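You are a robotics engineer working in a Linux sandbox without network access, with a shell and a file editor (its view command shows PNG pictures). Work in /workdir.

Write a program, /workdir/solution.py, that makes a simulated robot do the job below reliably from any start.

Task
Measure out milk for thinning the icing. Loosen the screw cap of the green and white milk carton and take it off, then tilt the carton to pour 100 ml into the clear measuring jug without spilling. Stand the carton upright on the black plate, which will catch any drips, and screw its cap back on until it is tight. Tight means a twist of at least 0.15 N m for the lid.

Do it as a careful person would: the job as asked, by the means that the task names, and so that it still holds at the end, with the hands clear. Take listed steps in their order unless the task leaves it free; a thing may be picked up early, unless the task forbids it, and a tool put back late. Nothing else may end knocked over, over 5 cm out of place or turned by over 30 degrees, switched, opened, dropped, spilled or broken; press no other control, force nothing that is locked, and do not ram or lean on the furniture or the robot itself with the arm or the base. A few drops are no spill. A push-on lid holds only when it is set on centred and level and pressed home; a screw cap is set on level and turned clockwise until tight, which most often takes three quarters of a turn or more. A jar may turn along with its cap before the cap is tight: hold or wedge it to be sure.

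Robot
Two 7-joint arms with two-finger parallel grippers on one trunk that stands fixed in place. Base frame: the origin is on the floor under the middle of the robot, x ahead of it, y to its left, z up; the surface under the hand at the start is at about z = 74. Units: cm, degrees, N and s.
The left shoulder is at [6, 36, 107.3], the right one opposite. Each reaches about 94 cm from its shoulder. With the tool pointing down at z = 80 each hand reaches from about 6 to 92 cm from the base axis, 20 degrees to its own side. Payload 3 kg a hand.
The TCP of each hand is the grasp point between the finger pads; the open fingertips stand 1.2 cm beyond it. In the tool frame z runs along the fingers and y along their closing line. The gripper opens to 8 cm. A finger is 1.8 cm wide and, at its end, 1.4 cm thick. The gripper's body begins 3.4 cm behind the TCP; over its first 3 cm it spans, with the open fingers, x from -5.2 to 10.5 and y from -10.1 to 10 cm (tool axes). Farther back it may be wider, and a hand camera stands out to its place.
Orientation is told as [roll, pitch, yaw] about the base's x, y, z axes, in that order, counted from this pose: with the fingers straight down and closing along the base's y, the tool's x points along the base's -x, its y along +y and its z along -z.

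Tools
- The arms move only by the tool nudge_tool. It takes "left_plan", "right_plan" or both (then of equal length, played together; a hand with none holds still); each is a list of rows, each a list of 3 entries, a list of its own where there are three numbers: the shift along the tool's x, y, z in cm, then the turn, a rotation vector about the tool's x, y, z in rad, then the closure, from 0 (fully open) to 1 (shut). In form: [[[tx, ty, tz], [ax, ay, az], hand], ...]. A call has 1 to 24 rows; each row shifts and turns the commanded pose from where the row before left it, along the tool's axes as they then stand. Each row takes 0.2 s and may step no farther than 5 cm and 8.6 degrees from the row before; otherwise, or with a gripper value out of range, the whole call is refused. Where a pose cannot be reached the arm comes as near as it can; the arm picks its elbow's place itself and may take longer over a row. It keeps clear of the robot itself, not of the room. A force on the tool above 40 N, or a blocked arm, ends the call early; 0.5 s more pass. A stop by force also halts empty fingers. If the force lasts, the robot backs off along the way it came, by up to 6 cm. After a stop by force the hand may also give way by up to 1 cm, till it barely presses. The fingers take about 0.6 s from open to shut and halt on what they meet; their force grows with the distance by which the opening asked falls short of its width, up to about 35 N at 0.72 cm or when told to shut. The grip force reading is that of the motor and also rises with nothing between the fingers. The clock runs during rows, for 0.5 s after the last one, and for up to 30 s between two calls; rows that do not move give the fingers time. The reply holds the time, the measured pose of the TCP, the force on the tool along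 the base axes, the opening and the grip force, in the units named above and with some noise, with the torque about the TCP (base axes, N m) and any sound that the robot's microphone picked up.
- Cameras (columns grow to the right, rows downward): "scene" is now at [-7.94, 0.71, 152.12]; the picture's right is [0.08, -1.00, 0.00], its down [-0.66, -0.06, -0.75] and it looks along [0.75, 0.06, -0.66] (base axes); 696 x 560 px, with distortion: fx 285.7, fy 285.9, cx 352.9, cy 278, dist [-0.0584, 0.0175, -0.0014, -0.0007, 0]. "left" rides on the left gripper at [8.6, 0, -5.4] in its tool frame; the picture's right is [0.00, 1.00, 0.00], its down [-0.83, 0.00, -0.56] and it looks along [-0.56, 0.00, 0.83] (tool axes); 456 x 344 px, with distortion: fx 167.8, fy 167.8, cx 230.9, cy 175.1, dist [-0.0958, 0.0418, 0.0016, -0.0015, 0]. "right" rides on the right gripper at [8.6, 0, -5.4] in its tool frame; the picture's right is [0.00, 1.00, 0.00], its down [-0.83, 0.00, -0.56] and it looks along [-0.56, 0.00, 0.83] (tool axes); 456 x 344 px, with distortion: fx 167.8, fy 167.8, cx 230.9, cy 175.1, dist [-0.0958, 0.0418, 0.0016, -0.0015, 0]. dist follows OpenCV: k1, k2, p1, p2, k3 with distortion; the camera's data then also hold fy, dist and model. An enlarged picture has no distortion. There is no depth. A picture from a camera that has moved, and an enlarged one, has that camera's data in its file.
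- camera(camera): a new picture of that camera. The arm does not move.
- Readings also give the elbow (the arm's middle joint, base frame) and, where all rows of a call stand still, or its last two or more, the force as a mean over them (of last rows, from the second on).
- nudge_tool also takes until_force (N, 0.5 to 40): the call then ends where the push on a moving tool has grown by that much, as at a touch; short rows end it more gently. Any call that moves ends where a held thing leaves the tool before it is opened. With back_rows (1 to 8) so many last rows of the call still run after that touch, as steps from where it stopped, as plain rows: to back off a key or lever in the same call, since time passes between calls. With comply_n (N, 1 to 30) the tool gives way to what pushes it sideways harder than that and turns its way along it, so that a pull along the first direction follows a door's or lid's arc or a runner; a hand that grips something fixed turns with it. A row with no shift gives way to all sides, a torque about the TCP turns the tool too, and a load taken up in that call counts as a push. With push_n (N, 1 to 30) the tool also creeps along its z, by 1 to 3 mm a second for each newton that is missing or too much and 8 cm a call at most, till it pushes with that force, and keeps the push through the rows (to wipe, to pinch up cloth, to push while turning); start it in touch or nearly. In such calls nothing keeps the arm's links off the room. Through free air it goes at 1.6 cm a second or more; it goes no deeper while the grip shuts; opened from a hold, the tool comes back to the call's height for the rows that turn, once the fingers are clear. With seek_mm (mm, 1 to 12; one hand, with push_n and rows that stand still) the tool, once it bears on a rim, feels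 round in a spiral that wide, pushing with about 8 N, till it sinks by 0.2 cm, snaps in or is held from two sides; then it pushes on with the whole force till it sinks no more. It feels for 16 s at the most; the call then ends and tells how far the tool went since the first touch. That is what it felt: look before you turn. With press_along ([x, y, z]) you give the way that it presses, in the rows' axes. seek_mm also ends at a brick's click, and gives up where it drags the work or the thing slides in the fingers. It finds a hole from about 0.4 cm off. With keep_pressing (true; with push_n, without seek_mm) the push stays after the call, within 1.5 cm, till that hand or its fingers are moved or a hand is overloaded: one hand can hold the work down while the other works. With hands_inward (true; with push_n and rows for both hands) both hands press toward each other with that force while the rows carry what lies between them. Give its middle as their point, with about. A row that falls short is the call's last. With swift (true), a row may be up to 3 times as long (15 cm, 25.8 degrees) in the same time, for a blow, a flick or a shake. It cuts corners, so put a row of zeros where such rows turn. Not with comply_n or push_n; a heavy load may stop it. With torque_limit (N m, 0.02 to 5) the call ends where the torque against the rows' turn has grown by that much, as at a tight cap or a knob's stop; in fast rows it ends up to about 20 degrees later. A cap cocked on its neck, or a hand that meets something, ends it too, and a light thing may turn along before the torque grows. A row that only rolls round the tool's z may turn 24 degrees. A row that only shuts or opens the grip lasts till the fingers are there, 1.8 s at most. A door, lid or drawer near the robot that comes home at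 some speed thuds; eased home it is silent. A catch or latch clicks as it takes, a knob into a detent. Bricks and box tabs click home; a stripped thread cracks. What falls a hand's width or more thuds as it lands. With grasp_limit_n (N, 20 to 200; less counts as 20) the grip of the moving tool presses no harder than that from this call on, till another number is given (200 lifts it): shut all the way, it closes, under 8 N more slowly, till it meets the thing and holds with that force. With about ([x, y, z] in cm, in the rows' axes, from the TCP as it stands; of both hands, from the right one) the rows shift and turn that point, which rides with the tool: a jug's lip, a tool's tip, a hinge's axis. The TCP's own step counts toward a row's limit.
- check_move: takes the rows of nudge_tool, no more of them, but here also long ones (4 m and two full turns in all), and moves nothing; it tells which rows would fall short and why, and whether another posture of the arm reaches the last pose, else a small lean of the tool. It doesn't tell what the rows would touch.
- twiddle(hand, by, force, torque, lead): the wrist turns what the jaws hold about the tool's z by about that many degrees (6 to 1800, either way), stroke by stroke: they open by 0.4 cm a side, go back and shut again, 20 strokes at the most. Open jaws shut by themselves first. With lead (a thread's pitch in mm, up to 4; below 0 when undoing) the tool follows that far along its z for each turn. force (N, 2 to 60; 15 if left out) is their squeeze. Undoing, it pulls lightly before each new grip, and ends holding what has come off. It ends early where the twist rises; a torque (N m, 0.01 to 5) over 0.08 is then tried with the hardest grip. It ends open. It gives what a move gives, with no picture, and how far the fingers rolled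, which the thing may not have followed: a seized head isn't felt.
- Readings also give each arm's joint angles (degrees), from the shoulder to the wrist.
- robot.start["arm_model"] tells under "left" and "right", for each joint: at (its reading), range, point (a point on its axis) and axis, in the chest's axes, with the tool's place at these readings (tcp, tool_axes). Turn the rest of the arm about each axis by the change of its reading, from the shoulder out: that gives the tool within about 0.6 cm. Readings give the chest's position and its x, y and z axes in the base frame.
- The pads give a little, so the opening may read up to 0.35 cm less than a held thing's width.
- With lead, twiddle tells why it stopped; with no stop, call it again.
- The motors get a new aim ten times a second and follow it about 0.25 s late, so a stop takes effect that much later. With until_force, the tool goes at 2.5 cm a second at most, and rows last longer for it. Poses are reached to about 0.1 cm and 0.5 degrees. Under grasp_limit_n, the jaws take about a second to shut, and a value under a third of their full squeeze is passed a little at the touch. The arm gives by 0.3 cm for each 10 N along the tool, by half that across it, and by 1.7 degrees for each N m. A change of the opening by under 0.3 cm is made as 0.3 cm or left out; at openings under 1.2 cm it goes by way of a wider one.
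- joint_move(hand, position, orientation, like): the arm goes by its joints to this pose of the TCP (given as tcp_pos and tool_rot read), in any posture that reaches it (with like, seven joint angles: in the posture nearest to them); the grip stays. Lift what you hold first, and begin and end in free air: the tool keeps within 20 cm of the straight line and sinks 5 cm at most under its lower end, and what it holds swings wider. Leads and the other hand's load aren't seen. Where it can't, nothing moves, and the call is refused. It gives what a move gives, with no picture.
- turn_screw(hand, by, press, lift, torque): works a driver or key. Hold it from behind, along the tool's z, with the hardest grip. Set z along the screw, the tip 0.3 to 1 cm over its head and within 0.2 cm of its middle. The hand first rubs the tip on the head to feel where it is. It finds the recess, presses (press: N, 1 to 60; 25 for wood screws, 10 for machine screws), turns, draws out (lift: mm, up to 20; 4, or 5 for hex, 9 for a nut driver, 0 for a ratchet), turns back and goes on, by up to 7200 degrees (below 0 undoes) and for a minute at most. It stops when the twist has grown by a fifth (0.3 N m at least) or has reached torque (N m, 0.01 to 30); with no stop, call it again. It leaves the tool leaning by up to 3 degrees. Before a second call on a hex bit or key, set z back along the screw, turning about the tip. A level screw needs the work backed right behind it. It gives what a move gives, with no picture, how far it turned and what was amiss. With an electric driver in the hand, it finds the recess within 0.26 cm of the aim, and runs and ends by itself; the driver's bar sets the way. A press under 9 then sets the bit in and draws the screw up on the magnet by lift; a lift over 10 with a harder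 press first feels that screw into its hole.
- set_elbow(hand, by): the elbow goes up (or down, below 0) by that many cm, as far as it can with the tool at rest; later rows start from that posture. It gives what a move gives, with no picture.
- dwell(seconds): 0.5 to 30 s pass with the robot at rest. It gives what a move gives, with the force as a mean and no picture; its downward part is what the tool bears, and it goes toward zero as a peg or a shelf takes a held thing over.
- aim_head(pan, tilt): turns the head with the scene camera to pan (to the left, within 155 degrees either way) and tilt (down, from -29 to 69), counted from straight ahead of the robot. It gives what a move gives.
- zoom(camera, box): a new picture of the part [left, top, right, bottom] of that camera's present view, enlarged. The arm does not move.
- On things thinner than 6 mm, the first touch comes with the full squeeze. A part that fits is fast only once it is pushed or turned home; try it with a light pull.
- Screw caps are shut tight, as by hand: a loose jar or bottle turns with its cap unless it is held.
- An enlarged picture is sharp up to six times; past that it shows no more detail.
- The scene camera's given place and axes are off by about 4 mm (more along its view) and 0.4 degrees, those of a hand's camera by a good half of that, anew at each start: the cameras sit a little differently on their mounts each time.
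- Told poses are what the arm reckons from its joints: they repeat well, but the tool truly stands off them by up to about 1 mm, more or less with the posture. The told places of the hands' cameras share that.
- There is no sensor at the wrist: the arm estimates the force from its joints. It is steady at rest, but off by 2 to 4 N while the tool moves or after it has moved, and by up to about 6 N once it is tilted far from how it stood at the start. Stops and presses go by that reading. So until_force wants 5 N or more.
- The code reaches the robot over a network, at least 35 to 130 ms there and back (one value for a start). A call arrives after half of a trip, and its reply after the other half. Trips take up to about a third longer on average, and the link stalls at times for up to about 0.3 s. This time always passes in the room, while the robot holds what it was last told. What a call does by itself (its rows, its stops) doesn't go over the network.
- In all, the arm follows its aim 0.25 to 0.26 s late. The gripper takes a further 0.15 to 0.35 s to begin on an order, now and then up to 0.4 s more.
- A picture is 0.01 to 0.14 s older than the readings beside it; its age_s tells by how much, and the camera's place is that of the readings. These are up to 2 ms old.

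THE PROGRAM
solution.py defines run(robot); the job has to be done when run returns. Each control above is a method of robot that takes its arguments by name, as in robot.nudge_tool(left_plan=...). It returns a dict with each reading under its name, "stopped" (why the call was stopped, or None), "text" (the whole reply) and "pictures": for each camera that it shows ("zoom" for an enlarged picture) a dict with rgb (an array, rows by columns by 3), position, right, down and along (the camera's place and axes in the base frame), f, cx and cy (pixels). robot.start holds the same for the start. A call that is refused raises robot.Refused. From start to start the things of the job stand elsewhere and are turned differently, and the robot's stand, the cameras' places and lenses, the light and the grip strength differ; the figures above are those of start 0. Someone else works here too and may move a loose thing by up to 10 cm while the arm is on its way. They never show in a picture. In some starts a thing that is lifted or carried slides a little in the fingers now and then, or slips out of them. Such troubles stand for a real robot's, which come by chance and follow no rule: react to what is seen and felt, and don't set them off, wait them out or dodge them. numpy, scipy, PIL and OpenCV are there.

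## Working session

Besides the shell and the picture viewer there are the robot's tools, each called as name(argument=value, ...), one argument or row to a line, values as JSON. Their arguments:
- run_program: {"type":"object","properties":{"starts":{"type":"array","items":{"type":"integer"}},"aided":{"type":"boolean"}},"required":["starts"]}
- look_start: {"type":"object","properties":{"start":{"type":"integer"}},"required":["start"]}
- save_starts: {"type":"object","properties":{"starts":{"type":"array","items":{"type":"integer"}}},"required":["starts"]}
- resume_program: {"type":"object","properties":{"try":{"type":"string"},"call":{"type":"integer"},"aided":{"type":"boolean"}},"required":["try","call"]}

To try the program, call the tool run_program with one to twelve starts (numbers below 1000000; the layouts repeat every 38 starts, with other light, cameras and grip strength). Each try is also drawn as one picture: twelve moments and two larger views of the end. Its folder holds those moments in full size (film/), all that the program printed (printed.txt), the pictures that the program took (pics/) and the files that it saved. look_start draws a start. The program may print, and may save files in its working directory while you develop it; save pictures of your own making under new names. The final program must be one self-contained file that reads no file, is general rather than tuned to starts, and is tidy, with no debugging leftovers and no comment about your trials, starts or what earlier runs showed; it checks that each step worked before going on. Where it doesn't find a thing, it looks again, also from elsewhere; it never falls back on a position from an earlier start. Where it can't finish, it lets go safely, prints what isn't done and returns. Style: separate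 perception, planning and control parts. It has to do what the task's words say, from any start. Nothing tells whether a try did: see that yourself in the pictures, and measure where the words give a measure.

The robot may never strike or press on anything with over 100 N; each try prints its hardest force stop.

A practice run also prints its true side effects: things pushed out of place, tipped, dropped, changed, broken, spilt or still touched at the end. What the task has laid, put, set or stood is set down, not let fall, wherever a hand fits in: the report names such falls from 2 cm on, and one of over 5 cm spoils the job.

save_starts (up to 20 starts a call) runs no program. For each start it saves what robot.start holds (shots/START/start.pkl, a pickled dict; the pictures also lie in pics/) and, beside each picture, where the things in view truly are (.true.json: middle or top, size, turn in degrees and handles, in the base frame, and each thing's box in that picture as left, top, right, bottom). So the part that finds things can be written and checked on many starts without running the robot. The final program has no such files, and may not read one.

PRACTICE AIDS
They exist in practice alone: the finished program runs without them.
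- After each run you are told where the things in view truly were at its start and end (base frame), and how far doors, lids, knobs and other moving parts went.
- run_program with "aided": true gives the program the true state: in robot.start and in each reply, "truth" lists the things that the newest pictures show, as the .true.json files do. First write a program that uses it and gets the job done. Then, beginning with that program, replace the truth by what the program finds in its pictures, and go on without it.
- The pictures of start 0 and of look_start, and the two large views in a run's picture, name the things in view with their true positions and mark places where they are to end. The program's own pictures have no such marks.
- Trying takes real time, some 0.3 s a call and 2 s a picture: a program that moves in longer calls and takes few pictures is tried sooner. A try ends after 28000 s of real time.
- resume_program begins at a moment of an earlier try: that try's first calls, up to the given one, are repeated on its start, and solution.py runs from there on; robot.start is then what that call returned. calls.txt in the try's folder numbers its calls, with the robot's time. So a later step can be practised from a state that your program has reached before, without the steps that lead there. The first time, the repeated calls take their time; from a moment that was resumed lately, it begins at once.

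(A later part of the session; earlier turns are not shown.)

```bash
cd /workdir; cat src/b_see.py
```

```text
FALL, SCORE, PARTS = [0], [0], []  # DBG
# ================================================================== PERCEPTION
CAMERA_PLACE = np.array([8.6, 0.0, -5.4])      # a hand's camera in the tool's axes
CAMERA_LEAN = 34.2                             # of its line of sight toward the fingers
GRID = 0.5                                     # spacing of the places that a search tries
MAY_MOVE = 14.0                                # a thing is sought this far from its last place
CIRCLE = np.arange(0.0, 360.0, 5.0)


def hidden(eye, points, balls):
    """Which points lie behind one of the balls (x, y, z, radius) as seen from eye."""
    rays = np.reshape(points, (-1, 3)) - eye
    lengths = np.linalg.norm(rays, axis=1)
    centres = balls[:, :3] - eye
    along = (rays / lengths[:, None]) @ centres.T
    beside = (centres ** 2).sum(1) - along ** 2
    covered = (beside < balls[:, 3] ** 2) & (along > 0) & (along < lengths[:, None])
    return covered.any(1).reshape(np.shape(points)[:-1])


class View:
    """A picture and the camera that took it; blocked lists balls that may hide things in it."""

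    def __init__(self, picture, blocked=None):
        self.rgb = np.asarray(picture["rgb"], np.float32)
        self.eye = np.array(picture["position"], float)
        self.axes = np.array([picture[name] for name in ("right", "down", "along")], float).T
        self.focal = np.array([picture["f"], picture.get("fy", picture["f"])], float)
        self.middle = np.array([picture["cx"], picture["cy"]], float)
        self.lens = picture.get("dist")
        self.size = np.array(self.rgb.shape[1::-1])
        self.blocked = np.zeros((0, 4)) if blocked is None else blocked

    def project(self, points):
        local = (np.asarray(points) - self.eye) @ self.axes
        flat = np.clip(local[..., :2] / np.maximum(local[..., 2:], 0.1), -2.5, 2.5)
        if self.lens is not None:
            k1, k2, p1, p2, k3 = self.lens
            x, y = flat[..., 0], flat[..., 1]
            r2 = x * x + y * y
            gain = 1 + r2 * (k1 + r2 * (k2 + r2 * k3))
            flat = np.stack([x * gain + 2 * p1 * x * y + p2 * (r2 + 2 * x * x),
                             y * gain + 2 * p2 * x * y + p1 * (r2 + 2 * y * y)], -1)
        return self.middle + self.focal * flat

    def frames(self, points):
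        pixels = self.project(points)
        return ((pixels > 1) & (pixels < self.size - 2)).all(-1) & ((points - self.eye) @ self.axes[:, 2] > 0)

    def sees(self, points):
        return self.frames(points) & ~hidden(self.eye, points, self.blocked)

    def sample(self, layer, points):
        """The values of a layer (an image of the picture's size) where the points appear."""
        pixels = self.project(points)
        return map_coordinates(layer, [pixels[..., 1], pixels[..., 0]], order=1, mode="nearest")

    def blurred(self, layer, place, cm):
        """The layer blurred by so many cm of a thing at that place."""
        return cv2.GaussianBlur(layer, (0, 0), max(0.5, cm * self.focal[0] / np.linalg.norm(place - self.eye)))

    @cached_property
    def logs(self):
        """The colours' logarithms, less the cast of the bright parts."""
        logs = np.log(cv2.GaussianBlur(self.rgb, (0, 0), 0.6) + 6)
        grey = logs.mean(2, keepdims=True)
        bright = (logs.max(2) < np.log(256)) | (logs.max(2) <= np.percentile(logs.max(2), 20))
        bright &= grey[..., 0] >= np.percentile(grey[bright], 65)
        return logs - np.median((logs - grey)[bright], axis=0)

    @cached_property
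    def grey(self):
        return self.logs.mean(2)

    @cached_property
    def warmth(self):
        """Red over green: the jug's wall lowers it a little, milk raises it."""
        return self.logs[..., 0] - self.logs[..., 1]

    @cached_property
    def green(self):
        """From 0 for what isn't green to 1 for the green of the carton and its cap."""
        return np.clip((self.logs[..., 1] - self.logs[..., ::2].max(2) - 0.03) / 0.17, 0, 1)

    @cached_property
    def table_grey(self):
        points = search_grid(TABLE, None)[::4, ::4]
        seen = self.frames(points)
        return np.percentile(self.sample(self.grey, points[seen]) if seen.sum() > 30 else self.grey, 75)

    @cached_property
    def black(self):
        return np.clip((self.table_grey - self.logs.max(2) - 0.35) / 0.6, 0, 1)

    @cached_property
    def clear(self):
        """Falls where the table is seen through the jug's wall."""
        return self.grey + 2.5 * self.warmth


def search_grid(z, near):
    """Places on a level plane, over the work area or round the place near."""
    (x0, x1), (y0, y1) = WORK_AREA if near is None else near[:2, None] + (-MAY_MOVE, MAY_MOVE)
    xs, ys = np.meshgrid(np.arange(x0, x1, GRID), np.arange(y0, y1, GRID), indexing="ij")
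    return np.stack([xs, ys, np.full_like(xs, z)], -1)


def shifts_round(place, reach, step):
    """Level places round a given one, the nearest first."""
    shifts = np.array(list(itertools.product(np.arange(-reach, reach + step / 2, step), repeat=2)))
    return place[:2] + shifts[np.argsort(np.linalg.norm(shifts, axis=1))]


def best_of(cost, starts, size):
    """Local minima from several starts; the lowest."""
    fits = [minimize(cost, start, method="Nelder-Mead",
                     options=dict(initial_simplex=start + np.vstack([np.zeros(len(start)), np.diag(size)]),
                                  xatol=3e-3, fatol=1e-4)) for start in np.asarray(starts, float)]
    return min(fits, key=lambda fit: fit.fun)


def find_round(views, layer, grid, inside, outside):
    """The place of the grid where a layer is high within one band of radii and low within
    another, and the contrast there; weaker where little of the bands is in view."""
    reach = int(outside[1] / GRID) + 1
    offsets = np.mgrid[-reach:reach + 1, -reach:reach + 1] * GRID
    margined = np.pad(grid, ((reach, reach), (reach, reach), (0, 0)), "reflect", reflect_type="odd")
    sums = np.zeros((2, 2, *margined.shape[:2]))
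    for view in views:
        seen = view.sees(margined).astype(float)
        values = view.sample(view.blurred(getattr(view, layer), grid.mean((0, 1)), 0.15), margined)
        for band, (low, high) in enumerate((inside, outside)):
            kernel = (low <= np.hypot(*offsets)) & (np.hypot(*offsets) <= high)
            sums[band] += [cv2.filter2D(part, -1, kernel / kernel.sum()) for part in (values * seen, seen)]
    means = sums[:, 0] / np.maximum(sums[:, 1], 1e-3)
    contrast = ((means[0] - means[1]) * np.clip(sums[:, 1].min(0) / 0.4, 0, 1))[reach:-reach, reach:-reach]
    best = np.unravel_index(contrast.argmax(), contrast.shape)
    return grid[best], contrast[best]


def fit_edges(views, layer, edges, starts, size, blurs, limit=np.inf):
    """Fits an outline. edges(values, eye) gives points just inside and just outside of it,
    between which the layer should fall. Returns the values, the mean fall and the part in view."""
    for blur in blurs:
        parts = []
        for view in views:
            inner, outer = edges(starts[0], view.eye, blur)
            seen = view.sees(inner) & view.sees(outer)
            if seen.mean() > 0.1:
                parts.append((view, view.blurred(layer(view), inner.mean(0), blur / 2), seen))
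        if not parts:
            return starts[0], 0.0, 0.0

        def cost(values):
            falls = [np.subtract(*view.sample(image, np.array(edges(values, view.eye, blur))))[seen]
                     for view, image, seen in parts]
            return -np.clip(np.concatenate(falls), -limit, limit).mean()

        fit = best_of(cost, sorted(starts, key=cost)[:2], blur * np.array(size))
        starts = [fit.x]
    return fit.x, -fit.fun, max(seen.mean() for _, _, seen in parts)


def camera_offset(view, tool):
    """How far a hand's camera sits off its told place, in the tool's axes, by the outline of
    the dark pads of the open fingers."""
    corners = np.array([(0.75, 4.1, 1.03), (0.75, 5.0, 1.03), (0.75, 5.0, -0.4), (0.75, 4.0, -1.42)])
    sides = np.diff(corners, axis=0)
    points = (corners[:-1] + np.linspace(0.2, 0.8, 5)[:, None, None] * sides).reshape(-1, 3)
    out = np.tile(np.cross(X, unit(sides)), (5, 1))
    points, out = (np.vstack([half, half * (1, -1, 1)]) for half in (points, out))

    def edges(offset, eye, gap):
        return carry(tool, points - offset - gap * out), carry(tool, points - offset + gap * out)

    starts = np.array(sorted(itertools.product((-0.4, 0, 0.4), repeat=3), key=np.linalg.norm))
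    offset, fall, _ = fit_edges([view], lambda view: -view.rgb.mean(2) / 255, edges, starts, (1, 1, 1), (0.3, 0.08))
    FALL[0] = fall  # DBG
    return offset if fall > 0.05 and np.abs(offset).max() < 1.0 else np.zeros(3)


def bare_table(views, carton, plate):
    """A function that tells how much bare table lies round given places. Bare is what the first
    view that sees it shows even, bright and colourless, and what lies in the carton's shade.
    The inside of a pale dish looks alike, but no bare line leads there from the carton or the plate."""
    grid = search_grid(TABLE, None)
    bare, odd, seen = np.zeros((3, *grid.shape[:2]), bool)
    for view in views:
        slope = np.hypot(*np.gradient(cv2.GaussianBlur(view.grey, (0, 0), 0.8)))
        tint = np.abs(view.logs - view.grey[..., None]).max(2)
        plain = (slope < 0.025) & (tint < 0.05) & (view.grey > view.table_grey - 0.55)
        new = view.sees(grid) & ~seen
        bare |= new & (view.sample(plain.astype(float), grid) > 0.9)
        odd |= new & (view.sample(((tint > 0.15) | (view.black > 0.9)).astype(float), grid) > 0.5)
        seen |= new
    front = np.flatnonzero(bare.mean(1) > 0.55).min(initial=len(bare))
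    bare |= (carton.distance(grid + Z) < 7.0) & ~odd
    bare[:front] = False
    passable = (bare | (plate.distance(grid + Z) < 4.5) | (carton.distance(grid + Z) < 1.0)).astype(float)
    passable = cv2.medianBlur(passable.astype(np.float32), 3)
    gaps = GRID * cv2.distanceTransform(np.pad(bare, 1).astype(np.uint8), cv2.DIST_L2, 5)[1:-1, 1:-1]

    def read(layer, places):
        return map_coordinates(layer, np.moveaxis(places[..., :2] - grid[0, 0, :2], -1, 0) / GRID, order=1)

    def room(places):
        lines = np.array([np.linspace(thing.foot, places, 90) for thing in (carton, plate)])
        return read(gaps, places) * (read(passable, lines).min(1).max(0) > 0.5)

    return room


# ------------------------------------------------------------------ the carton
def find_carton(views, near=None):
    """By its green square top."""
    base = TABLE if near is None else near[2]
    top, contrast = find_round(views, "green", search_grid(base + CARTON_TOP, near), (1.9, 3.2), (5.2, 6.5))
    return fit_carton(views, Carton(at_height(top, base), 0.0)) if contrast > 0.3 else None


def fit_carton(views, guess):
    def edges(values, eye, gap):
        out = towards(values[2] + np.repeat(np.arange(0, 360, 90), 10))
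        middles = at_height(values, guess.foot[2] + CARTON_TOP - 0.1) + (CARTON_HALF - 0.1) * out
        along = np.tile(np.linspace(-2.9, 2.9, 10), 4)
        near = ((eye - middles) * out).sum(1) > 0          # there a green flap may hang between the corners
        points = middles + np.where(near, 2.9 * np.sign(along), along)[:, None] * np.cross(Z, out) - 0.4 * near[:, None] * Z
        return points - gap * out, points + gap * out

    starts = [np.r_[guess.foot[:2], yaw] for yaw in np.arange(0, 90, 7.5)]
    values, fall, seen = fit_edges(views, lambda view: view.green, edges, starts, (1, 1, 10), (0.6, 0.25))
    FALL[0] = fall  # DBG
    return Carton(at_height(values, guess.foot[2]), float(values[2])) if fall > 0.15 and seen > 0.6 else None


def fit_flange(view, foot):
    """The middle of the white ring round the neck, by the half of it that faces the camera."""
    def edges(values, eye, gap):
        middle = at_height(values, foot[2] + FLANGE_HEIGHT)
        headings = heading_of(eye - foot) + np.linspace(-105, 105, 36)
        return ring(middle, FLANGE_RADIUS - gap, headings), ring(middle, FLANGE_RADIUS + gap, headings)

    values, fall, seen = fit_edges([view], lambda view: -view.green, edges, shifts_round(foot, 2.1, 0.15), (1, 1), (0.13, 0.07))
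    return at_height(values, foot[2] + FLANGE_HEIGHT) if fall > 0.5 and seen > 0.8 else None


def fit_face(view, foot, heading, least):
    """The carton's foot by the upright edges of the face that the camera looks at; None if
    they aren't about where they should be, or show less clearly than least."""
    ahead, across = towards(heading), towards(heading + 90)
    aside, heights = np.arange(-7.5, 7.5, 0.04), np.linspace(-16, 0, 48) + min(view.eye[2] - foot[2] + 0.4, 21.0)
    width, fits = round(2 * FACE_HALF / 0.04), []
    for depth in np.arange(-3.5, 4.0, 0.1):
        face = foot + (depth - CARTON_HALF) * ahead + aside[:, None] * across + heights[:, None, None] * Z
        steps = gaussian_filter1d([view.sample(view.logs[..., colour], face) for colour in range(3)], 1.5, order=1)
        edge = np.minimum(np.abs(gaussian_filter1d(steps, 2.0, axis=1)).max(0) / 0.02, 1).mean(0)
        edge -= 0.5 * gaussian_filter1d(edge, 12)
        both = np.minimum(edge[width:], edge[:-width]) + 0.25 * (edge[width:] + edge[:-width])
        fits.append((both.max(), depth, aside[both.argmax()] + FACE_HALF))
    score, depth, side = max(fits)
    FALL[0] = score  # DBG
    return foot + depth * ahead + side * across if score > least and abs(depth) < 2 and abs(side) < 1.3 else None


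class SlideWatch:
    """Tells how far the held carton has slid down and leans, by the print on the face before the camera."""
    STEP, LEANS = 0.05, np.r_[-3:8, 8:24:2]
    HEIGHTS, SIDES = np.arange(2.0, 10.0, STEP), np.arange(-2.6, 2.6, STEP)    # in the tool's axes

    def __init__(self, view, tool, hold):
        self.hold = hold
        self.first = self.prints(view, tool, [0.0])[0]

    def prints(self, view, tool, leans):
        """The ink on the face and where it can be seen, were the carton leaning by each angle."""
        paper = cv2.morphologyEx(view.grey, cv2.MORPH_CLOSE, np.ones((35, 35)))
        ink = np.maximum(np.clip((paper - view.grey - 0.08) / 0.4, 0, 1), view.green * (view.grey < paper.max() - 0.5))
        murk = (paper < np.percentile(paper, 70) - 0.9) & (view.green < 0.9)
        lit = 1 - cv2.dilate(cv2.morphologyEx(murk.astype(np.float32), cv2.MORPH_OPEN, np.ones((21, 21))), np.ones((25, 25)))
        face = np.stack(np.broadcast_arrays(self.HEIGHTS[:, None], self.SIDES, self.hold[2, 3] - CARTON_HALF), -1)
        found = []
        for lean in leans:
            points = carry(tool, face @ turn(Y, lean))
            found.append((cv2.GaussianBlur(view.sample(ink, points), (0, 0), 0.15 / self.STEP),
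                          view.frames(points) * view.sample(lit, points)))
        return found

    def slip(self, view, tool):
        """The slide in cm and the lean away from the hand in degrees; None if they are too great to tell."""
        fits = []
        for lean, (ink, seen) in zip(self.LEANS, self.prints(view, tool, self.LEANS)):
            for rows in range(-10, 46, 2):
                then, known = (part[max(rows, 0):len(part) + min(rows, 0)] for part in self.first)
                now, shown = (part[max(-rows, 0):len(part) - max(rows, 0)] for part in (ink, seen))
                both = known * shown
                change = (both * np.abs(now - then)).sum() / ((both * (now + then + 0.06)).sum() + 1e-6)
                fits.append((change + 0.002 * (abs(rows) + abs(lean)), rows * self.STEP, float(lean)))
        change, slide, lean = min(fits)
        FALL[0] = change  # DBG
        return (slide, lean) if change < 0.3 else None


# --------------------------------------------------------------------- the cap
def green_outlines(view):
    """The outlines, in pixels, of the green patches; glare may have bleached their middles."""
    outlines = []
    for least in (0.17, 0.11):
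        mask = (cv2.GaussianBlur(view.logs[..., 1] - view.logs[..., ::2].max(2), (0, 0), 0.5) > least).astype(np.uint8)
        outlines += cv2.findContours(mask, cv2.RETR_EXTERNAL, cv2.CHAIN_APPROX_NONE)[0]
    return [outline[:, 0].astype(float) for outline in outlines
            if cv2.contourArea(outline) > max(30, 0.5 * cv2.contourArea(cv2.convexHull(outline)))]


def cap_sized(view, outline, place):
    """Whether an outline is about where and as large as the cap would show at that place."""
    scale = view.focal[0] / ((place - view.eye) @ view.axes[:, 2])
    off = np.linalg.norm(outline.mean(0) - view.project(place))
    return 0 <= off < 2 * scale and 1.8 * scale < np.ptp(outline, axis=0).max() < 4.5 * scale


def fit_cap(view, outline, placed, start):
    """Fits the cap's silhouette; placed(values) is its pose, with z toward its closed end.
    Returns the misfit in cm and the values."""
    directions = towards(np.arange(0.0, 360.0, 15.0))[:, :2].T
    extent = (outline @ directions).max(0) + 0.3
    rims = np.vstack([ring(height * Z, radius, CIRCLE) for radius, height in CAP_PROFILE])

    def misfits(values):
        cap = placed(values)
        return ((view.project(carry(cap, rims)) @ directions).max(0) - extent) * np.linalg.norm(place_of(cap) - view.eye)

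    fit = least_squares(lambda values: misfits(values) / view.focal[0], start, loss="soft_l1", f_scale=0.05, x_scale="jac")
    return float(np.sqrt(np.mean(fit.fun ** 2))), fit.x


def find_caps(view, near, ground):
    """The poses of what looks like the cap, lying flat or on its edge, the likeliest first.
    ground(place) is the height of what it would lie on."""
    def flat(values):
        return pose(at_height(values, ground(values) + CAP_HEIGHT / 2))

    def on_edge(values):
        return pose(at_height(values, ground(values) + CAP_RADIUS), turn(Z, values[2]) @ turn(Y, 90))

    grid, found = search_grid(TABLE + CAP_HEIGHT / 2, near).reshape(-1, 3), []
    pixels = view.project(grid)
    for outline in green_outlines(view):
        place = grid[np.linalg.norm(pixels - outline.mean(0), axis=1).argmin()]
        if cap_sized(view, outline, place):
            tries = [(flat, place[:2], 0.0)] + [(on_edge, np.r_[place[:2], heading], 0.015) for heading in range(0, 360, 60)]
            fits = [(*fit_cap(view, outline, placed, start), placed, doubt) for placed, start, doubt in tries]
            misfit, values, placed, _ = min(fits, key=lambda fit: fit[0] + fit[3])
            found.append((misfit, placed(values)))
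    FALL[:] = [round(fit[0], 3) for fit in found] or [0]  # DBG
    return [cap for misfit, cap in sorted(found, key=lambda fit: fit[0]) if misfit < 0.17]


def cap_in_hand(view, tool):
    """The middle of the held cap in the tool's axes, and its lean; None if it isn't seen there."""
    def placed(values):
        return tool @ pose(values[:3], turn(Y, 180 + values[3]))

    fits = [fit_cap(view, outline, placed, (0, 0, 0.7, 0))
            for outline in green_outlines(view) if cap_sized(view, outline, place_of(tool))]
    misfit, values = min(fits, key=lambda fit: max(fit[0], 0.05), default=(np.inf, None))
    FALL[0] = misfit  # DBG
    return (values[:3], values[3]) if misfit < 0.1 else None


def neck_shown(view, flange):
    """How much white neck shows between the flange and the cap, at the most."""
    heights = np.arange(0.0, 1.2, 0.01)
    headings = heading_of(view.eye - flange) + np.linspace(-50, 50, 21)
    green = view.sample(view.green, ring(flange + heights[:, None, None] * Z, CAP_RADIUS, headings))
    return float(np.percentile((green < 0.5).sum(0), 85) * 0.01)


# ------------------------------------------------------------------- the plate
def find_plate(views, near=None):
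    rim, contrast = find_round(views, "black", search_grid(TABLE + PLATE_RIM, near), (7.5, 9.4), (10.6, 12.0))
    return fit_plate(views, Plate(at_height(rim, TABLE))) if contrast > 0.4 else None


def fit_plate(views, guess):
    """By the outline of what is black, and then by the sharp edge within it, since the plate's shadow is as dark."""
    def edges(values, eye, gap):
        rim = at_height(values, TABLE + PLATE_RIM)
        return ring(rim, PLATE_RADIUS - gap, CIRCLE), ring(rim, PLATE_RADIUS + gap, CIRCLE)

    values, fall, seen = fit_edges(views, lambda view: view.black, edges, [guess.foot[:2]], (1, 1), (0.7, 0.3))
    if fall < 0.3 or seen < 0.3:
        return None
    values = fit_edges(views, lambda view: -view.grey, edges, shifts_round(values, 2.4, 0.3), (1, 1), (0.2,), 0.3)[0]
    return Plate(at_height(values, TABLE))


# --------------------------------------------------------------------- the jug
def jug_outline(feet, eye, gap):
    """Points just inside and just outside of the outline of a jug at each of the feet: the near
    half of its base, the far half of its rim and its two sides."""
    sight = eye - feet
    facing = np.degrees(np.arctan2(sight[..., 1], sight[..., 0]))[..., None]
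    grazing = (JUG_FOOT_RADIUS + JUG_FLARE * sight[..., 2]) / np.maximum(np.hypot(sight[..., 0], sight[..., 1]), 1.0)
    side = np.degrees(np.arccos(np.minimum(grazing, 0.8)))[..., None]
    wall, base, rim = np.linspace(1.5, 13, 7), np.linspace(-0.9, 0.9, 10), np.linspace(-0.95, 0.95, 16)
    headings = facing + np.concatenate([side + 0 * wall, -side + 0 * wall, side * base, 180 + (180 - side) * rim], -1)
    heights = np.r_[wall, wall, 0 * base + 0.1, 0 * rim + JUG_HEIGHT]
    centres = feet[..., None, :] + heights[:, None] * Z
    return ring(centres, jug_radius(heights) - gap, headings), ring(centres, jug_radius(heights) + gap, headings)


def wall_like(fall):
    """From 0 to 1 for a fall of the size that the jug's wall makes; less for others."""
    return np.interp(fall, (-0.1, 0.0, 0.12, 0.5, 0.9), (-0.7, 0.0, 1.0, 1.0, 0.2))


def find_jug(views, near=None):
    """By the faint shade and tint that its wall lays over the table."""
    feet = search_grid(TABLE, near)[::2, ::2]
    total, weight = np.zeros((2, *feet.shape[:2]))
    for view in views:
        inner, outer = jug_outline(feet, view.eye, 0.7)
        clear = view.blurred(view.clear, feet.mean((0, 1)), 0.3)
        seen = view.sees((inner + outer) / 2) & (view.sample(view.black, outer) < 0.5)
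        total += (wall_like(view.sample(clear, outer) - view.sample(clear, inner)) * seen).mean(-1)
        weight += seen.mean(-1)
    contrast = total / np.maximum(weight, 0.7 * len(views))
    best = np.unravel_index(contrast.argmax(), contrast.shape)
    FALL[:] = contrast[best], contrast[np.linalg.norm(feet - feet[best], axis=-1) > 6].max()  # DBG
    return Jug(feet[best], 0.0) if contrast[best] > 0.62 else None


def fit_jug(views, guess):
    def edges(values, eye, gap):
        return jug_outline(at_height(values, TABLE), eye, gap)

    def foot_in(views):
        values, fall, seen = fit_edges(views, lambda view: -view.clear, edges, [guess.foot[:2]], (1, 1), (0.5, 0.22), 0.2)
        return at_height(values, TABLE) if fall > 0.06 and seen > 0.5 else None

    foot, headings = foot_in(views), np.arange(0.0, 360.0, 2.0)
    if foot is None:
        return None
    score = np.zeros(len(headings))
    for view in views:
        own = foot_in([view])
        shown = handle_score(view, foot if own is None or np.linalg.norm(own - foot) > 1.5 else own, headings)
        score += maximum_filter1d(shown, 5, mode="wrap") + shown / 4
    SCORE[0] = score  # DBG
    return Jug(foot, float(wrap(headings[score.argmax()])))


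def handle_score(view, foot, headings):
    """How well a band like the handle shows at each heading, and the red scale a quarter turn from it."""
    out, across = towards(headings)[:, None], towards(headings + 90)[:, None]
    line = foot + HANDLE_LINE[:, :1] * out + HANDLE_LINE[:, 1:] * Z
    along = np.gradient(line, axis=1)
    aside, thick = unit(np.cross(along, line - view.eye)), unit(np.cross(along, across))
    half = np.hypot(HANDLE_HALF_WIDTH * (aside * across).sum(-1), 0.45 * (aside * thick).sum(-1))[..., None]
    clear = view.blurred(view.clear, foot, 0.1)
    falls = [view.sample(clear, line + side * (half + 0.35) * aside) - view.sample(clear, line + side * (half - 0.25) * aside)
             for side in (1, -1)]
    band = (np.minimum(*wall_like(falls)).clip(-0.1) * view.sees(line)).mean(1)
    heights = np.linspace(1.5, 12.5, 110)
    scale = ring(foot + heights[:, None] * Z, jug_radius(heights), headings[:, None] - 85)
    warmth = view.blurred(view.warmth, foot, 0.04)
    red = view.sample(warmth, scale) - gaussian_filter1d(view.sample(warmth, scale), 4, axis=1)
    marks = (np.clip(red / 0.03 - 0.3, 0, 1) * view.sees(scale)).mean(1)
    PARTS.append((band, gaussian_filter1d(marks, 5, mode="wrap")))  # DBG
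    return band + 2 * gaussian_filter1d(marks, 5, mode="wrap")


class LevelGauge:
    """Reads the milk in the jug from a low side view, against a picture from before the pour."""
    DEPTHS = np.arange(-0.8, 3.0, 0.02)

    def __init__(self, view, jug):
        self.facing = heading_of(view.eye - jug.foot)
        ways = np.array([towards(self.facing + 90), Z])

        def cost(shift):
            return -self.base_contrast(view, jug.foot + shift @ ways)

        shifts = np.array(list(itertools.product(np.arange(-1.5, 1.51, 0.1), np.arange(-0.7, 1.11, 0.06))))
        fit = best_of(cost, sorted(shifts, key=cost)[:3], (0.1, 0.05))
        self.foot, self.contrast = jug.foot + fit.x @ ways, -fit.fun      # the foot as this camera has it
        depths = self.DEPTHS[:, None]
        self.far_wall = ring(self.foot + (JUG_FLOOR + depths[..., None]) * Z, JUG_FLOOR_RADIUS + JUG_FLARE * depths,
                             self.facing + np.linspace(130, 230, 120))
        self.empty = [view.sample(layer, self.far_wall) for layer in (view.warmth, view.grey)]

    def base_contrast(self, view, foot):
        """How well the dark line round the jug's floor and its two sides show for a jug at foot."""
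        def shade(height, radius, headings):
            return view.sample(view.grey, ring(foot + np.asarray(height)[..., None] * Z, radius, self.facing + headings))

        near, sides, heights = np.linspace(-75, 75, 50), np.array([-83, 83]), np.linspace(0.6, 3.4, 12)[:, None]
        floor = shade(0.2, JUG_FLOOR_RADIUS + 0.06, near) - shade(0.34, JUG_FLOOR_RADIUS - 0.04, near)
        walls = shade(heights, jug_radius(heights) + 0.08, sides) - shade(heights, jug_radius(heights) - 0.37, sides)
        return float(floor.mean() + 0.7 * walls.mean())

    def read(self, view):
        """The milk's volume in ml, from the depth up to which it hides the far wall."""
        warmer, brighter = (view.sample(layer, self.far_wall) - empty
                            for layer, empty in zip((view.warmth, view.grey), self.empty))
        milk = np.where(brighter - np.median(brighter) > 0.4, 0.025, np.clip(warmer, -0.07, 0.07)).mean(1)
        broad, fine = (-gaussian_filter1d(milk, width, order=1) * 2.5 * width for width in (11, 4))
        level = self.DEPTHS[broad.argmax()]
        if broad.max() < 0.008:
            return 0.0
        depth = max(0.0, self.DEPTHS[np.where(np.abs(self.DEPTHS - level) < 0.15, fine, -1).argmax()] - 0.02)
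        return float(np.pi * depth * (JUG_FLOOR_RADIUS + JUG_FLARE * depth / 2) ** 2)
```

```bash
cd /workdir; cat src/c_plan.py
```

```text
# ==================================================================== PLANNING
GRIP_HEIGHT = 8.5           # of the right hand's grasp above the carton's foot
HIGH_GRIP = 20.3            # the same, for a grasp over the jug's rim
STAND_OFF = 9.5             # the right hand comes down this far from the grasp
READY_Z = 114.0             # at this height the level hand clears everything
CROSS_Z = 104.0             # and at this one the hand that points down
CARRY_GAP = 4.5             # under the carton's foot while it is carried
WAIT_GAP = 3.0              # the carton waits this far from where its tilt begins
LOOK_GAP = 6.0              # the left hand looks at the cap or the neck from this far above
LOOKOUT_Z = 122.0           # of the left camera while it looks at the jug or the plate
PICK_HEIGHT = 0.7           # of the left hand's grasp point above the middle of the lying cap
GAUGE_HEIGHT = 10.5         # of the left camera above the table while it reads the level
GAUGE_TILT = 45.0           # no milk flows up to this tilt
MAX_TILT = 97.0
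SAFE_GAP = 1.0              # least planned distance from any thing
ARM_GAP = 3.0               # least planned distance between the arms
LEFT_REACH = 72.5           # from the shoulder, over the table, with the hand pointing down
HIGH_REACH = 62.0           # the same at the height where it parks
ELBOW_OPEN = 36.0           # the elbow's angle near which the arm is stretched out

# Tilt, the lip's distance short of the jug's axis, the lip's height above the table.
POUR_TRACK = np.array([(0, 20.0, 27.8), (20, 13.5, 27.0), (30, 10.0, 26.0), (40, 6.0, 24.8), (50, 2.5, 23.7),
                       (55, 1.2, 23.2), (60, 0.0, 22.9), (65, -1.2, 22.6), (70, -1.5, 21.7), (75, -1.5, 20.9),
                       (80, -1.5, 20.0), (85, -1.5, 19.3), (90, -1.5, 18.7), (100, -1.0, 18.4)])
POUR_ASIDE = 0.8            # the lip stays this far to the hand's side of the jug's axis

HAND_POINTS = np.vstack([box_surface((-2.4, -10.1, -10.0), (2.4, 10.1, -3.4), 1.7),
                         box_surface((-3.2, -5.0, -10.0), (3.2, 5.0, -5.0), 3.4),
                         box_surface((7.0, -1.6, -7.6), (10.6, 1.6, -3.4), 2.2),
                         box_surface((-0.9, -5.6, -3.4), (0.9, 5.6, 1.2), 2.3)])
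CARTON_POINTS = box_surface((-CARTON_HALF, -CARTON_HALF, 0), (CARTON_HALF, CARTON_HALF, CARTON_TOP), 1.4)
HAND_BALLS = np.array([(0, y, -6.7, 4.3) for y in (-7, -3.5, 0, 3.5, 7)] + [(8.8, 0, -5.5, 2.8), (0, 0, -1, 3.0)])


def level_hand(heading):
    """Fingers level and along the heading, camera on top."""
    ahead = towards(heading)
    return np.c_[Z, np.cross(ahead, Z), ahead]


def down_hand(yaw):
    return turn(Z, yaw) @ FINGERS_DOWN


def grasp_pose(foot, heading, height, back=0.0):
    """With the grasp point on the carton's axis the palm touches its face, which keeps it from swinging."""
    return pose(foot + height * Z - back * towards(heading), level_hand(heading))


def hold_at(height):
    """The carton's pose in the right hand's axes; the carton's own x runs along the fingers."""
    return np.linalg.inv(grasp_pose(np.zeros(3), 0.0, height))


def raised_to(matrix, z):
    return pose(at_height(place_of(matrix), z), matrix[:3, :3])


def standing_pose(foot, heading, hold):
    """The right hand's pose that has the carton upright at foot."""
    return pose(foot, turn(Z, heading)) @ np.linalg.inv(hold)


def pouring_pose(jug, heading, side, hold, tilt, short, height):
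    """The right hand's pose that has the carton tilted toward the jug, from its left (side 1) or right (-1)."""
    ahead = towards(heading)
    lip = jug.foot + short * towards(heading + 90 * side) - POUR_ASIDE * ahead + height * Z
    rotation = turn(ahead, side * tilt) @ level_hand(heading)
    return pose(lip - rotation @ carry(hold, (0, -side * LIP_RADIUS, LIP_HEIGHT)), rotation)


@dataclass
class PourTrack:
    """Where the lip goes as the carton tilts: rows as in POUR_TRACK."""
    heading: float
    side: int
    rows: np.ndarray
    detour: float           # how far it strays from the usual track where milk may flow

    @classmethod
    def around(cls, jug, heading, side, hold):
        """The usual track, drawn back or raised where the hand or the carton would come near the jug."""
        body = np.vstack([HAND_POINTS, carry(hold, CARTON_POINTS)])
        rows, detour = [], 0.0
        for tilt, short, height in POUR_TRACK:
            weight = np.interp(tilt, (50, 70), (0.3, 1.5))
            changes = itertools.product((0, 0.7, 1.5, 2.5, 4), (0, 0.6, 1.2, 2, 3))
            for back, up in sorted(changes, key=lambda change: weight * change[0] + change[1]):
                hand = pouring_pose(jug, heading, side, hold, tilt, short + back, height + up)
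                if jug.distance(carry(hand, body)).min() >= SAFE_GAP + 0.3:
                    break
            else:
                return None
            rows.append((tilt, short + back, height + up))
            if 60 < tilt <= 90:
                detour = max(detour, weight * back + up)
        return cls(heading, side, np.array(rows), detour)

    def pose_at(self, jug, hold, tilt):
        short, height = (np.interp(tilt, self.rows[:, 0], self.rows[:, i]) for i in (1, 2))
        return pouring_pose(jug, self.heading, self.side, hold, tilt, short, height)


def carton_holds(tilt):
    """How much milk stays in the carton at this tilt."""
    width = 2 * CARTON_HALF - 0.1
    behind_lip = np.linspace(LIP_HEIGHT - CARTON_TOP, LIP_HEIGHT, 200)
    depth = np.clip(width / 2 - LIP_RADIUS + behind_lip / np.tan(np.radians(tilt)), 0, width)
    return float(depth.mean() * width * CARTON_TOP)


def tilt_to_pour(tilt, ml):
    """The tilt at which the carton holds so much less than at this one."""
    tilts = np.arange(MAX_TILT, GAUGE_TILT - 10, -0.5)
    return float(np.interp(carton_holds(tilt) - ml, [carton_holds(t) for t in tilts], tilts))


def viewing_pose(eye, target, raised=8.0):
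    """A hand's pose with its camera at eye and the target that many degrees from the
    picture's middle, on the side away from the fingers."""
    sight = target - eye
    rise = np.degrees(np.arctan2(sight[2], np.hypot(sight[0], sight[1])))
    rotation = turn(Z, heading_of(sight)) @ turn(Y, CAMERA_LEAN - 90 - rise - raised) @ FINGERS_DOWN
    return pose(eye - rotation @ CAMERA_PLACE, rotation)


LEFT_PARK = pose((33.0, 50.0, 120.0), down_hand(0.0))
SURVEY_POSES = {"left": viewing_pose(np.array([42.0, 26.0, 124.0]), np.array([63.0, -2.0, 80.0]), 14.0),
                "right": viewing_pose(np.array([42.0, -34.0, 124.0]), np.array([64.0, -22.0, 80.0]), 14.0)}


class Arm:
    """Kinematics and a coarse shape of one arm."""

    def __init__(self, start, hand):
        model, chest = start["arm_model"][hand], np.array(start["chest position"])
        self.home = np.array(model["at"])
        self.low, self.high = np.array(model["range"]).T
        self.low[3] = ELBOW_OPEN
        self.points = np.array(model["point"]) + chest
        self.axes = unit(np.array(model["axis"]))
        axes = Rotation.from_matrix(np.array(model["tool_axes"]).T).as_matrix()
        self.tool = pose(np.array(model["tcp"]) + chest, axes)
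        self.shoulder = self.points[0]
        self.bulge = 7.0 if hand == "right" else -7.0       # of the forearm, along the wrist's axis

    def forward(self, joints):
        """The tool's pose, and a point and the direction of each joint's axis."""
        rotation, shift = np.eye(3), np.zeros(3)
        points, axes = np.empty((7, 3)), np.empty((7, 3))
        for i in range(7):
            points[i], axes[i] = rotation @ self.points[i] + shift, rotation @ self.axes[i]
            step = turn(axes[i], joints[i] - self.home[i])
            rotation, shift = step @ rotation, step @ (shift - points[i]) + points[i]
        return pose(shift, rotation) @ self.tool, points, axes

    def solve(self, goal, joints, rounds=12):
        """The joint angles for a pose, by the least motion from joints; None if there are none."""
        joints = np.array(joints, float)
        for _ in range(rounds):
            tool, points, axes = self.forward(joints)
            error = np.r_[(place_of(goal) - place_of(tool)) / 30, rotation_vector(goal[:3, :3] @ tool[:3, :3].T)]
            if np.linalg.norm(error) < 3e-3:
                return joints
            jacobian = np.vstack([np.cross(axes, place_of(tool) - points).T / 30, axes.T])
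            change = jacobian.T @ np.linalg.solve(jacobian @ jacobian.T + 1e-3 * np.eye(6), error)
            joints = np.clip(joints + np.degrees(change) * min(1, 0.4 / np.abs(change).max()), self.low, self.high)
        return None

    def freedom(self, joints):
        """Degrees left to the nearest joint limit."""
        return float(np.minimum(joints - self.low, self.high - joints).min())

    def follow(self, joints, route):
        """The postures along a route of poses; None where a joint comes near its limit."""
        postures, last = [np.array(joints, float)], self.forward(joints)[0]
        least = min(4.0, self.freedom(postures[0]) - 0.5)
        for goal in route:
            for step in between(last, goal, 4.0, 10.0):
                postures.append(self.solve(step, postures[-1]))
                if postures[-1] is None or self.freedom(postures[-1]) < least:
                    return None
            last = goal
        return postures

    def shape(self, joints, hold=None, fine=False):
        """Balls (x, y, z, radius) that cover the links, the hand and a held carton."""
        tool, points, axes = self.forward(joints)
        wrist, across, fingers = points[4], axes[5], tool[:3, 2]
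        forearm = axes[4] * np.sign(axes[4] @ (wrist - points[3]))
        centres = [points[2], points[3], wrist]
        centres += [wrist - back * forearm for back in (22, 29, 36)]
        centres += [wrist - back * forearm + self.bulge * across for back in (0, 6, 12, 17)]
        centres += [points[6] - back * fingers for back in (4, 8, 12.5)]
        balls = [np.c_[centres, [7.5, 7.5, 5.5] + [6.5] * 3 + [5.7] * 4 + [5.2] * 3]]
        parts = [(tool, HAND_POINTS if fine else HAND_BALLS)]
        if hold is not None:
            parts.append((tool @ hold, CARTON_POINTS if fine else CARTON_BALLS))
        for frame, part in parts:
            balls.append(np.c_[carry(frame, part[:, :3]), np.zeros(len(part)) if fine else part[:, 3]])
        return np.vstack(balls)

    def sweep(self, postures, hold=None, fine=False):
        return np.vstack([self.shape(joints, hold, fine) for joints in postures])


def gap_to(things, balls):
    return min(float((thing.distance(balls[:, :3]) - balls[:, 3]).min()) for thing in things)


def gap_between(balls, others):
    spans = np.linalg.norm(balls[:, None, :3] - others[None, :, :3], axis=-1)
    return float((spans - balls[:, None, 3] - others[None, :, 3]).min())


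def spread(spots, costs, apart):
    """The spots, the cheapest first, less those near to a cheaper one."""
    kept = []
    for spot in spots[np.argsort(costs)]:
        if all(np.linalg.norm(spot - other) >= apart for other in kept):
            kept.append(spot)
    return kept


def headroom(balls):
    return float((balls[:, 2] - balls[:, 3]).min()) - TABLE


@dataclass
class Grasp:
    heading: float
    height: float
    ready: np.ndarray       # the posture above the place where the hand comes down
    holding: np.ndarray     # the posture at the grasp
    merit: float


@dataclass
class Carry:
    heading: float
    route: list
    postures: list
    merit: float


@dataclass
class Pour:
    track: PourTrack
    route: list             # to the place where the carton waits beside the jug
    waiting: np.ndarray     # the posture there
    tilting: list           # the postures from the tilt at which the level must be in view
    merit: float


class Planner:
    """Chooses grasps and routes that are within reach and clear of the things."""

    def __init__(self, start):
        self.left, self.right = Arm(start, "left"), Arm(start, "right")
        self.parked_joints = self.left.solve(LEFT_PARK, (-20, -25, 0, 130, 0, 75, -20), 40)
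        self.parked = self.left.shape(self.parked_joints)

    def comfort(self, postures, gap):
        """Room to the joint limits and to the things, each counted up to what is ample."""
        return min(min(self.right.freedom(joints) for joints in postures), 20.0) / 8 + min(gap, 3.0)

    def left_bearing(self, spot):
        return heading_of(spot - self.left.shoulder)

    def across(self, start, goal):
        """The left hand's way to a pose over the things: high as far as the arm reaches there, then slanting."""
        if start[2, 3] < goal[2, 3] + 5:
            return [raised_to(start, goal[2, 3]), goal]
        out = (place_of(goal) - self.left.shoulder)[:2]
        turning = self.left.shoulder[:2] + out * min(1.0, HIGH_REACH / np.linalg.norm(out))
        return [pose(at_height(turning, start[2, 3]), goal[:3, :3]), goal]

    def over_cap(self, foot):
        """The left arm's posture over the cap of a carton at foot; None if it can't work there."""
        bearing, joints = self.left_bearing(foot), None
        for height in (CAP_TOP + LOOK_GAP, CAP_TOP):
            seed = (-bearing, 20, 0, 90, 0, 60, -45) if joints is None else joints
            joints = self.left.solve(pose(foot + height * Z, down_hand(bearing - 45)), seed, 40)
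            if joints is None or self.left.freedom(joints) < 3:
                return None
        return joints

    def arms_apart(self, foot, right_joints):
        left_joints = self.over_cap(foot)
        if left_joints is None:
            return -np.inf
        return gap_between(self.left.shape(left_joints), self.right.shape(right_joints))

    def grasps(self, carton, things, height):
        """The side grasps of the standing carton that can be made, the best first."""
        bearing, found = heading_of(carton.foot - self.right.shoulder), []
        for heading in carton.yaw + np.arange(0, 360, 90):
            aside = wrap(heading - bearing)
            if abs(aside) > 135:
                continue
            goal, back = (grasp_pose(carton.foot, heading, height, b) for b in (0.0, STAND_OFF))
            bent = 180 - max(30, abs(aside))
            for swivel, wrist in itertools.product((-50, -30, -10, 15), (-bent, bent, 0)):
                holding = self.right.solve(goal, (bearing - 0.7 * swivel, 40, swivel, 120, wrist, 60, 0), 40)
                postures = None if holding is None else self.right.follow(holding, [back, raised_to(back, READY_Z)])
                if postures is None:
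                    continue
                balls = self.right.sweep(postures, fine=True)
                gap = gap_to(things, balls)
                apart = gap_between(self.right.sweep(postures[::3]), self.parked)
                if gap >= SAFE_GAP and headroom(balls) > 2.5 and apart >= ARM_GAP:
                    merit = self.comfort(postures, gap) - abs(swivel + 20) / 60
                    found.append(Grasp(wrap(heading), height, postures[-1], holding, merit))
        return sorted(found, key=lambda grasp: -grasp.merit)

    def transfer(self, joints, hold, goal, things):
        """The lowest clear way to take the upright carton to the hand's pose goal: route, postures, gap."""
        start = self.right.forward(joints)[0]
        needed, best = min(SAFE_GAP - 0.2, gap_to(things, self.right.shape(joints, hold, True)) - 0.5), None
        for under, drawn_in in itertools.product((CARRY_GAP, JUG_HEIGHT + 3.0), (0.0, 8.0, -8.0, 16.0, 24.0)):
            ends = [shifted(end, max(0.0, TABLE + under - place_of(end @ hold)[2]) * Z) for end in (start, goal)]
            middle = blend(*ends, 0.5)
            middle = shifted(middle, drawn_in * towards(heading_of(self.right.shoulder - place_of(middle))))
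            route = [ends[0], middle, ends[1], goal]
            postures = self.right.follow(joints, route)
            if postures is None and drawn_in == 0:
                break
            gap = -np.inf if postures is None else gap_to(things, self.right.sweep(postures[1:], hold, fine=True))
            if gap >= SAFE_GAP + 0.5:
                return route, postures, gap
            if gap >= needed:
                needed, best = gap + 0.2, (route, postures, gap)
        return best

    def pours(self, joints, hold, jug):
        """The ways to bring the carton beside the jug and tilt it there, the best first."""
        bearing, found = heading_of(jug.foot - self.right.shoulder), []
        for side, heading in itertools.product((1, -1), bearing + np.arange(-110, -10, 8)):
            track = PourTrack.around(jug, heading, side, hold)
            if track is None:
                continue
            tilts = [track.pose_at(jug, hold, tilt) for tilt in np.arange(0, 96, 5)]
            way = self.transfer(joints, hold, shifted(tilts[0], WAIT_GAP * towards(heading + 90 * side)), [jug])
            postures = way and self.right.follow(way[1][-1], tilts)
            if not postures:
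                continue
            gap = gap_to([jug], self.right.sweep(postures, hold, fine=True))
            if gap >= SAFE_GAP - 0.2:
                merit = self.comfort(way[1] + postures, 2 * gap) - len(way[1]) / 30 - track.detour
                tilting = [q for q in postures if self.right.forward(q)[0][2, 0] < np.cos(np.radians(GAUGE_TILT - 1))]
                found.append(Pour(track, way[0], way[1][-1], tilting, merit))
        return sorted(found, key=lambda pour: -pour.merit)

    def left_way(self, left_joints, route, right_balls):
        """How far the left arm stays from the right one along a route, and from its joint limits."""
        postures = self.left.follow(left_joints, route)
        if postures is None:
            return -np.inf, 0.0
        apart = gap_between(self.left.sweep(postures[:0:-2]), right_balls)
        return apart, min(self.left.freedom(joints) for joints in postures)

    def gauge_route(self, left_joints, jug, plate, pour, hold):
        """The left hand's way to a place from where it sees the jug's base while milk may flow."""
        waiting = self.right.shape(pour.waiting, hold)
        moving = np.vstack([waiting, self.right.sweep(pour.tilting[::3], hold)])
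        skin = self.right.sweep(pour.tilting[::2], hold, fine=True)
        skin = skin[skin[:, 2] - skin[:, 3] < TABLE + GAUGE_HEIGHT + 2]
        level, best = jug.foot + 2.2 * Z, (-np.inf, None)
        for direction, distance in itertools.product(np.arange(50, 150, 8), (38.0, 44.0, 50.0)):
            eye = jug.foot + distance * towards(direction) + GAUGE_HEIGHT * Z
            seen = ring(level, JUG_FOOT_RADIUS, heading_of(eye - level) + np.array([90, 135, 180, 225, 270]))
            sight = (seen + np.linspace(0, 0.8, 17)[:, None, None] * (eye - seen)).reshape(-1, 3)
            view = gap_between(np.c_[sight, np.zeros(len(sight))], skin)
            low_sight = np.linspace(ring(jug.foot, JUG_FOOT_RADIUS, heading_of(eye - level)), eye, 20)
            if eye[0] < 30 or view < 1.0 or plate.distance(low_sight).min() < 0.3:
                continue
            goal = viewing_pose(eye, level)
            route = [raised_to(goal, READY_Z), goal]
            apart, freedom = self.left_way(left_joints, route, moving)
            if apart >= ARM_GAP:
                merit = min(view, 2.5) + min(apart, 8) / 3 + min(freedom, 20) / 8 - distance / 8
                best = max(best, (merit, route), key=lambda option: option[0])
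        return best[1]

    def pour_with_gauge(self, joints, hold, jug, plate):
        """The best pour whose level the left camera can read, and the left hand's way for that."""
        for pour in self.pours(joints, hold, jug)[:8]:
            route = self.gauge_route(self.parked_joints, jug, plate, pour, hold)
            if route is not None:
                return pour, route
        return None, None

    def lookouts(self, left_joints, targets, right_balls):
        """Ways for the left hand to high places from where it sees the targets, the best first."""
        centre, found = targets.mean(0), []
        inward = heading_of(self.left.shoulder - centre)
        start = self.left.forward(left_joints)[0]
        for distance, aside in itertools.product((14.0, 26.0, 38.0, 50.0, 62.0), (-70, -45, -20, 0, 25)):
            eye = at_height(centre, LOOKOUT_Z) + distance * towards(inward + aside)
            route = [raised_to(start, max(start[2, 3], READY_Z)), viewing_pose(eye, centre, 12.0)]
            apart, freedom = self.left_way(left_joints, route, right_balls)
            if apart >= ARM_GAP:
                seen = 1 - hidden(eye, targets, right_balls).mean()
                found.append((10 * seen - distance / 12 + min(apart, 8) / 5 + min(freedom, 20) / 10, route))
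        return [route for _, route in sorted(found, key=lambda option: -option[0])]

    def set_downs(self, joints, hold, foot, things, asides):
        """The ways to stand the held carton at foot and withdraw the hand, the best first."""
        bearing, found = heading_of(foot - self.right.shoulder), []
        for heading in bearing + asides:
            goal = standing_pose(foot, heading, hold)
            way = self.transfer(joints, hold, goal, things)
            back = shifted(goal, -STAND_OFF * towards(heading))
            leaving = way and self.right.follow(way[1][-1], [back, raised_to(back, READY_Z)])
            if not leaving:
                continue
            balls = self.right.sweep(leaving, fine=True)
            gap = gap_to(things, balls)
            if gap >= SAFE_GAP and headroom(balls) > 2.5:
                merit = self.comfort(way[1] + leaving, min(gap, way[2])) - abs(wrap(heading - bearing + 40)) / 60
                found.append(Carry(heading, way[0], way[1], merit))
        return sorted(found, key=lambda way: -way.merit)

    def onto_plate(self, joints, hold, plate, jug):
        """The way to stand the carton on the plate, as near its middle as the arms reach."""
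        inward = towards(heading_of(self.right.shoulder - plate.foot))
        for offset in (0.0, 1.2, 1.8, 2.4, 3.0):
            foot = plate.foot + offset * inward + PLATE_FLOOR * Z
            for way in self.set_downs(joints, hold, foot, [jug], np.r_[-100:-30:8, -28:-4:4]):
                if self.arms_apart(foot, way.postures[-1]) >= ARM_GAP:
                    return way
        return None

    def onto_free_spot(self, joints, hold, jug, plate, room, needs):
        """The way to stand the carton on bare table nearby, from where the job can go on."""
        now = place_of(self.right.forward(joints)[0] @ hold)
        spots = np.array([(x, y, TABLE) for x in np.arange(44, 72, 1.5) for y in np.arange(-24, 22, 1.5)])
        spots = spots[(room(spots) > 5.2) & (jug.distance(spots + 8 * Z) > 10)]
        spots = spots[np.linalg.norm((spots - self.left.shoulder)[:, :2], axis=1) < LEFT_REACH]
        costs = np.linalg.norm(spots - now, axis=1) - 2 * np.minimum(jug.distance(spots + 8 * Z), 14)
        for spot in spread(spots, costs, 3.5)[:16]:
            for way in self.set_downs(joints, hold, spot, [jug, plate], np.r_[-70:-10:10, 20:110:10]):
                if self.final_grasp(Carton(spot, way.heading), jug, plate, *needs) is not None:
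                    return way
        return None

    def final_grasp(self, carton, jug, plate, to_pour, to_plate):
        """A low grasp for the rest of the job: with the wrist turned over, as pouring needs,
        and room for the left hand at the cap."""
        hold, best = hold_at(GRIP_HEIGHT), (-np.inf, None)
        grasps = [grasp for grasp in self.grasps(carton, [jug, plate], GRIP_HEIGHT)
                  if grasp.holding[4] < -20 and self.arms_apart(carton.foot, grasp.holding) >= ARM_GAP]
        for grasp in grasps[:4]:
            if not to_pour:
                if not to_plate or self.onto_plate(grasp.holding, hold, plate, jug) is not None:
                    return grasp
                continue
            pour = self.pour_with_gauge(grasp.holding, hold, jug, plate)[0]
            if pour is not None and self.onto_plate(pour.waiting, hold, plate, jug) is not None:
                best = max(best, (pour.merit + grasp.merit / 2, grasp), key=lambda option: option[0])
                if pour.track.detour == 0:
                    break
        return best[1]

    def any_grasp(self, carton, jug, plate):
        """A grasp that does for shifting the carton."""
        for height in (GRIP_HEIGHT, HIGH_GRIP):
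            for grasp in self.grasps(carton, [jug, plate], height):
                return grasp
        return None

    def down_to(self, left_joints, cap, things, right_balls):
        """The left hand's way, over the things and straight down, to its grasp of a cap lying at
        that place; None if there is none from which the camera sees the cap."""
        start, best = self.left.forward(left_joints)[0], (-np.inf, None)
        for yaw in self.left_bearing(cap) + np.arange(-120, 121, 30):
            goal = pose(cap + PICK_HEIGHT * Z, down_hand(yaw))
            sight = np.linspace(cap + Z, carry(goal, CAMERA_PLACE) + LOOK_GAP * Z, 8)
            if min(thing.distance(np.vstack([carry(goal, HAND_POINTS), sight])).min() for thing in things) < 2 * SAFE_GAP:
                continue
            route = [*self.across(start, raised_to(goal, CROSS_Z)), goal]
            postures = self.left.follow(left_joints, route)
            if postures is not None:
                apart = gap_between(self.left.sweep(postures[:0:-2]), right_balls)
                gap = gap_to(things, self.left.sweep(postures[:0:-2], fine=True))
                if apart >= ARM_GAP and gap >= SAFE_GAP:
                    merit = min(apart, 8) / 4 + min(gap, 4) + min(self.left.freedom(postures[-1]), 30) / 10 - len(postures) / 10
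                    best = max(best, (merit, route), key=lambda option: option[0])
        return best[1]

    def reaches_after(self, way, hold, cap, jug):
        """Whether the left hand gets at the cap once the carton has gone that way and is still held."""
        stood = Carton(place_of(way.route[-1] @ hold), way.heading)
        balls = self.right.shape(way.postures[-1]) + (0, 0, 0, 1.5)       # its posture will differ a little
        return self.down_to(self.parked_joints, cap, [stood, jug], balls) is not None

    def to_cap_spot(self, left_joints, right_joints, carton, jug, room, later):
        """The left hand's way to stand the cap on bare table, if it can be at a spot that later(spot) accepts."""
        spots = np.array([(x, y, TABLE) for x in np.arange(44, 82, 1.0) for y in np.arange(-20, 35, 1.0)])
        spots = spots[(room(spots) > 2.9) & (carton.distance(spots + Z) > 4.5) & (jug.distance(spots + 8 * Z) > 9)]
        spots = spots[np.linalg.norm((spots - self.left.shoulder)[:, :2], axis=1) < LEFT_REACH]
        costs = np.linalg.norm(spots - self.left.shoulder, axis=1) / 8 - spots[:, 1] / 8 - np.minimum(room(spots), 5)
        first = None
        for spot in spread(spots + CAP_HEIGHT / 2 * Z, costs, 3.0)[:40]:
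            if first is None or later(spot):
                route = self.down_to(left_joints, spot, [carton, jug], self.right.shape(right_joints))
                if route and later(spot):
                    return route
                first = first or route
        return first

    def swing_gap(self, start, end, things):
        """How far the right arm stays from the things when it goes by its joints."""
        return gap_to(things, self.right.sweep(np.linspace(start, end, 12)))

    def parking_gap(self, left_joints, right_balls):
        """How far the left arm stays from the right one when it parks by its joints."""
        return gap_between(self.left.sweep(np.linspace(left_joints, self.parked_joints, 12)), right_balls)
```

```bash
cd /workdir/dev; cat q12.py; cat ed.py
```

```text
from env import *
import sys
def rel(l):
    c=l['truth']['milk carton']; T=l['tools']['right']
    return carry(np.linalg.inv(T),np.array(c['centre']))
for d in RUNS('01[468]'):
    out=[]; last=None
    for l in loadrun(d):
        if l['camera']=='right' and l['hold'] is not None and l['stack'][-3] in('check_hold','close_in'):
            r=rel(l)
            if last is None or np.abs(r-last).max()>0.14: out.append('t%.0f tilt%.0f/%d (%.1f %.1f %.1f)'%(l['t'],l['tilt'],l['truth']['milk carton']['tilt'],*r)); last=r
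    print(d[-11:],'; '.join(out))
print(l['truth']['milk carton'])
class F:
    def __init__(s,p): s.p=p; s.s=open(p).read()
    def sub(s,a,b):
        assert s.s.count(a)==1,(s.s.count(a),a); s.s=s.s.replace(a,b)
    def span(s,a,b,new):
        assert s.s.count(a)==1,(s.s.count(a),a); i=s.s.index(a); j=s.s.index(b,i); s.s=s.s[:i]+new+s.s[j:]
    def __enter__(s): return s
    def __exit__(s,t,*a):
        if t is None: open(s.p,'w').write(s.s)
```

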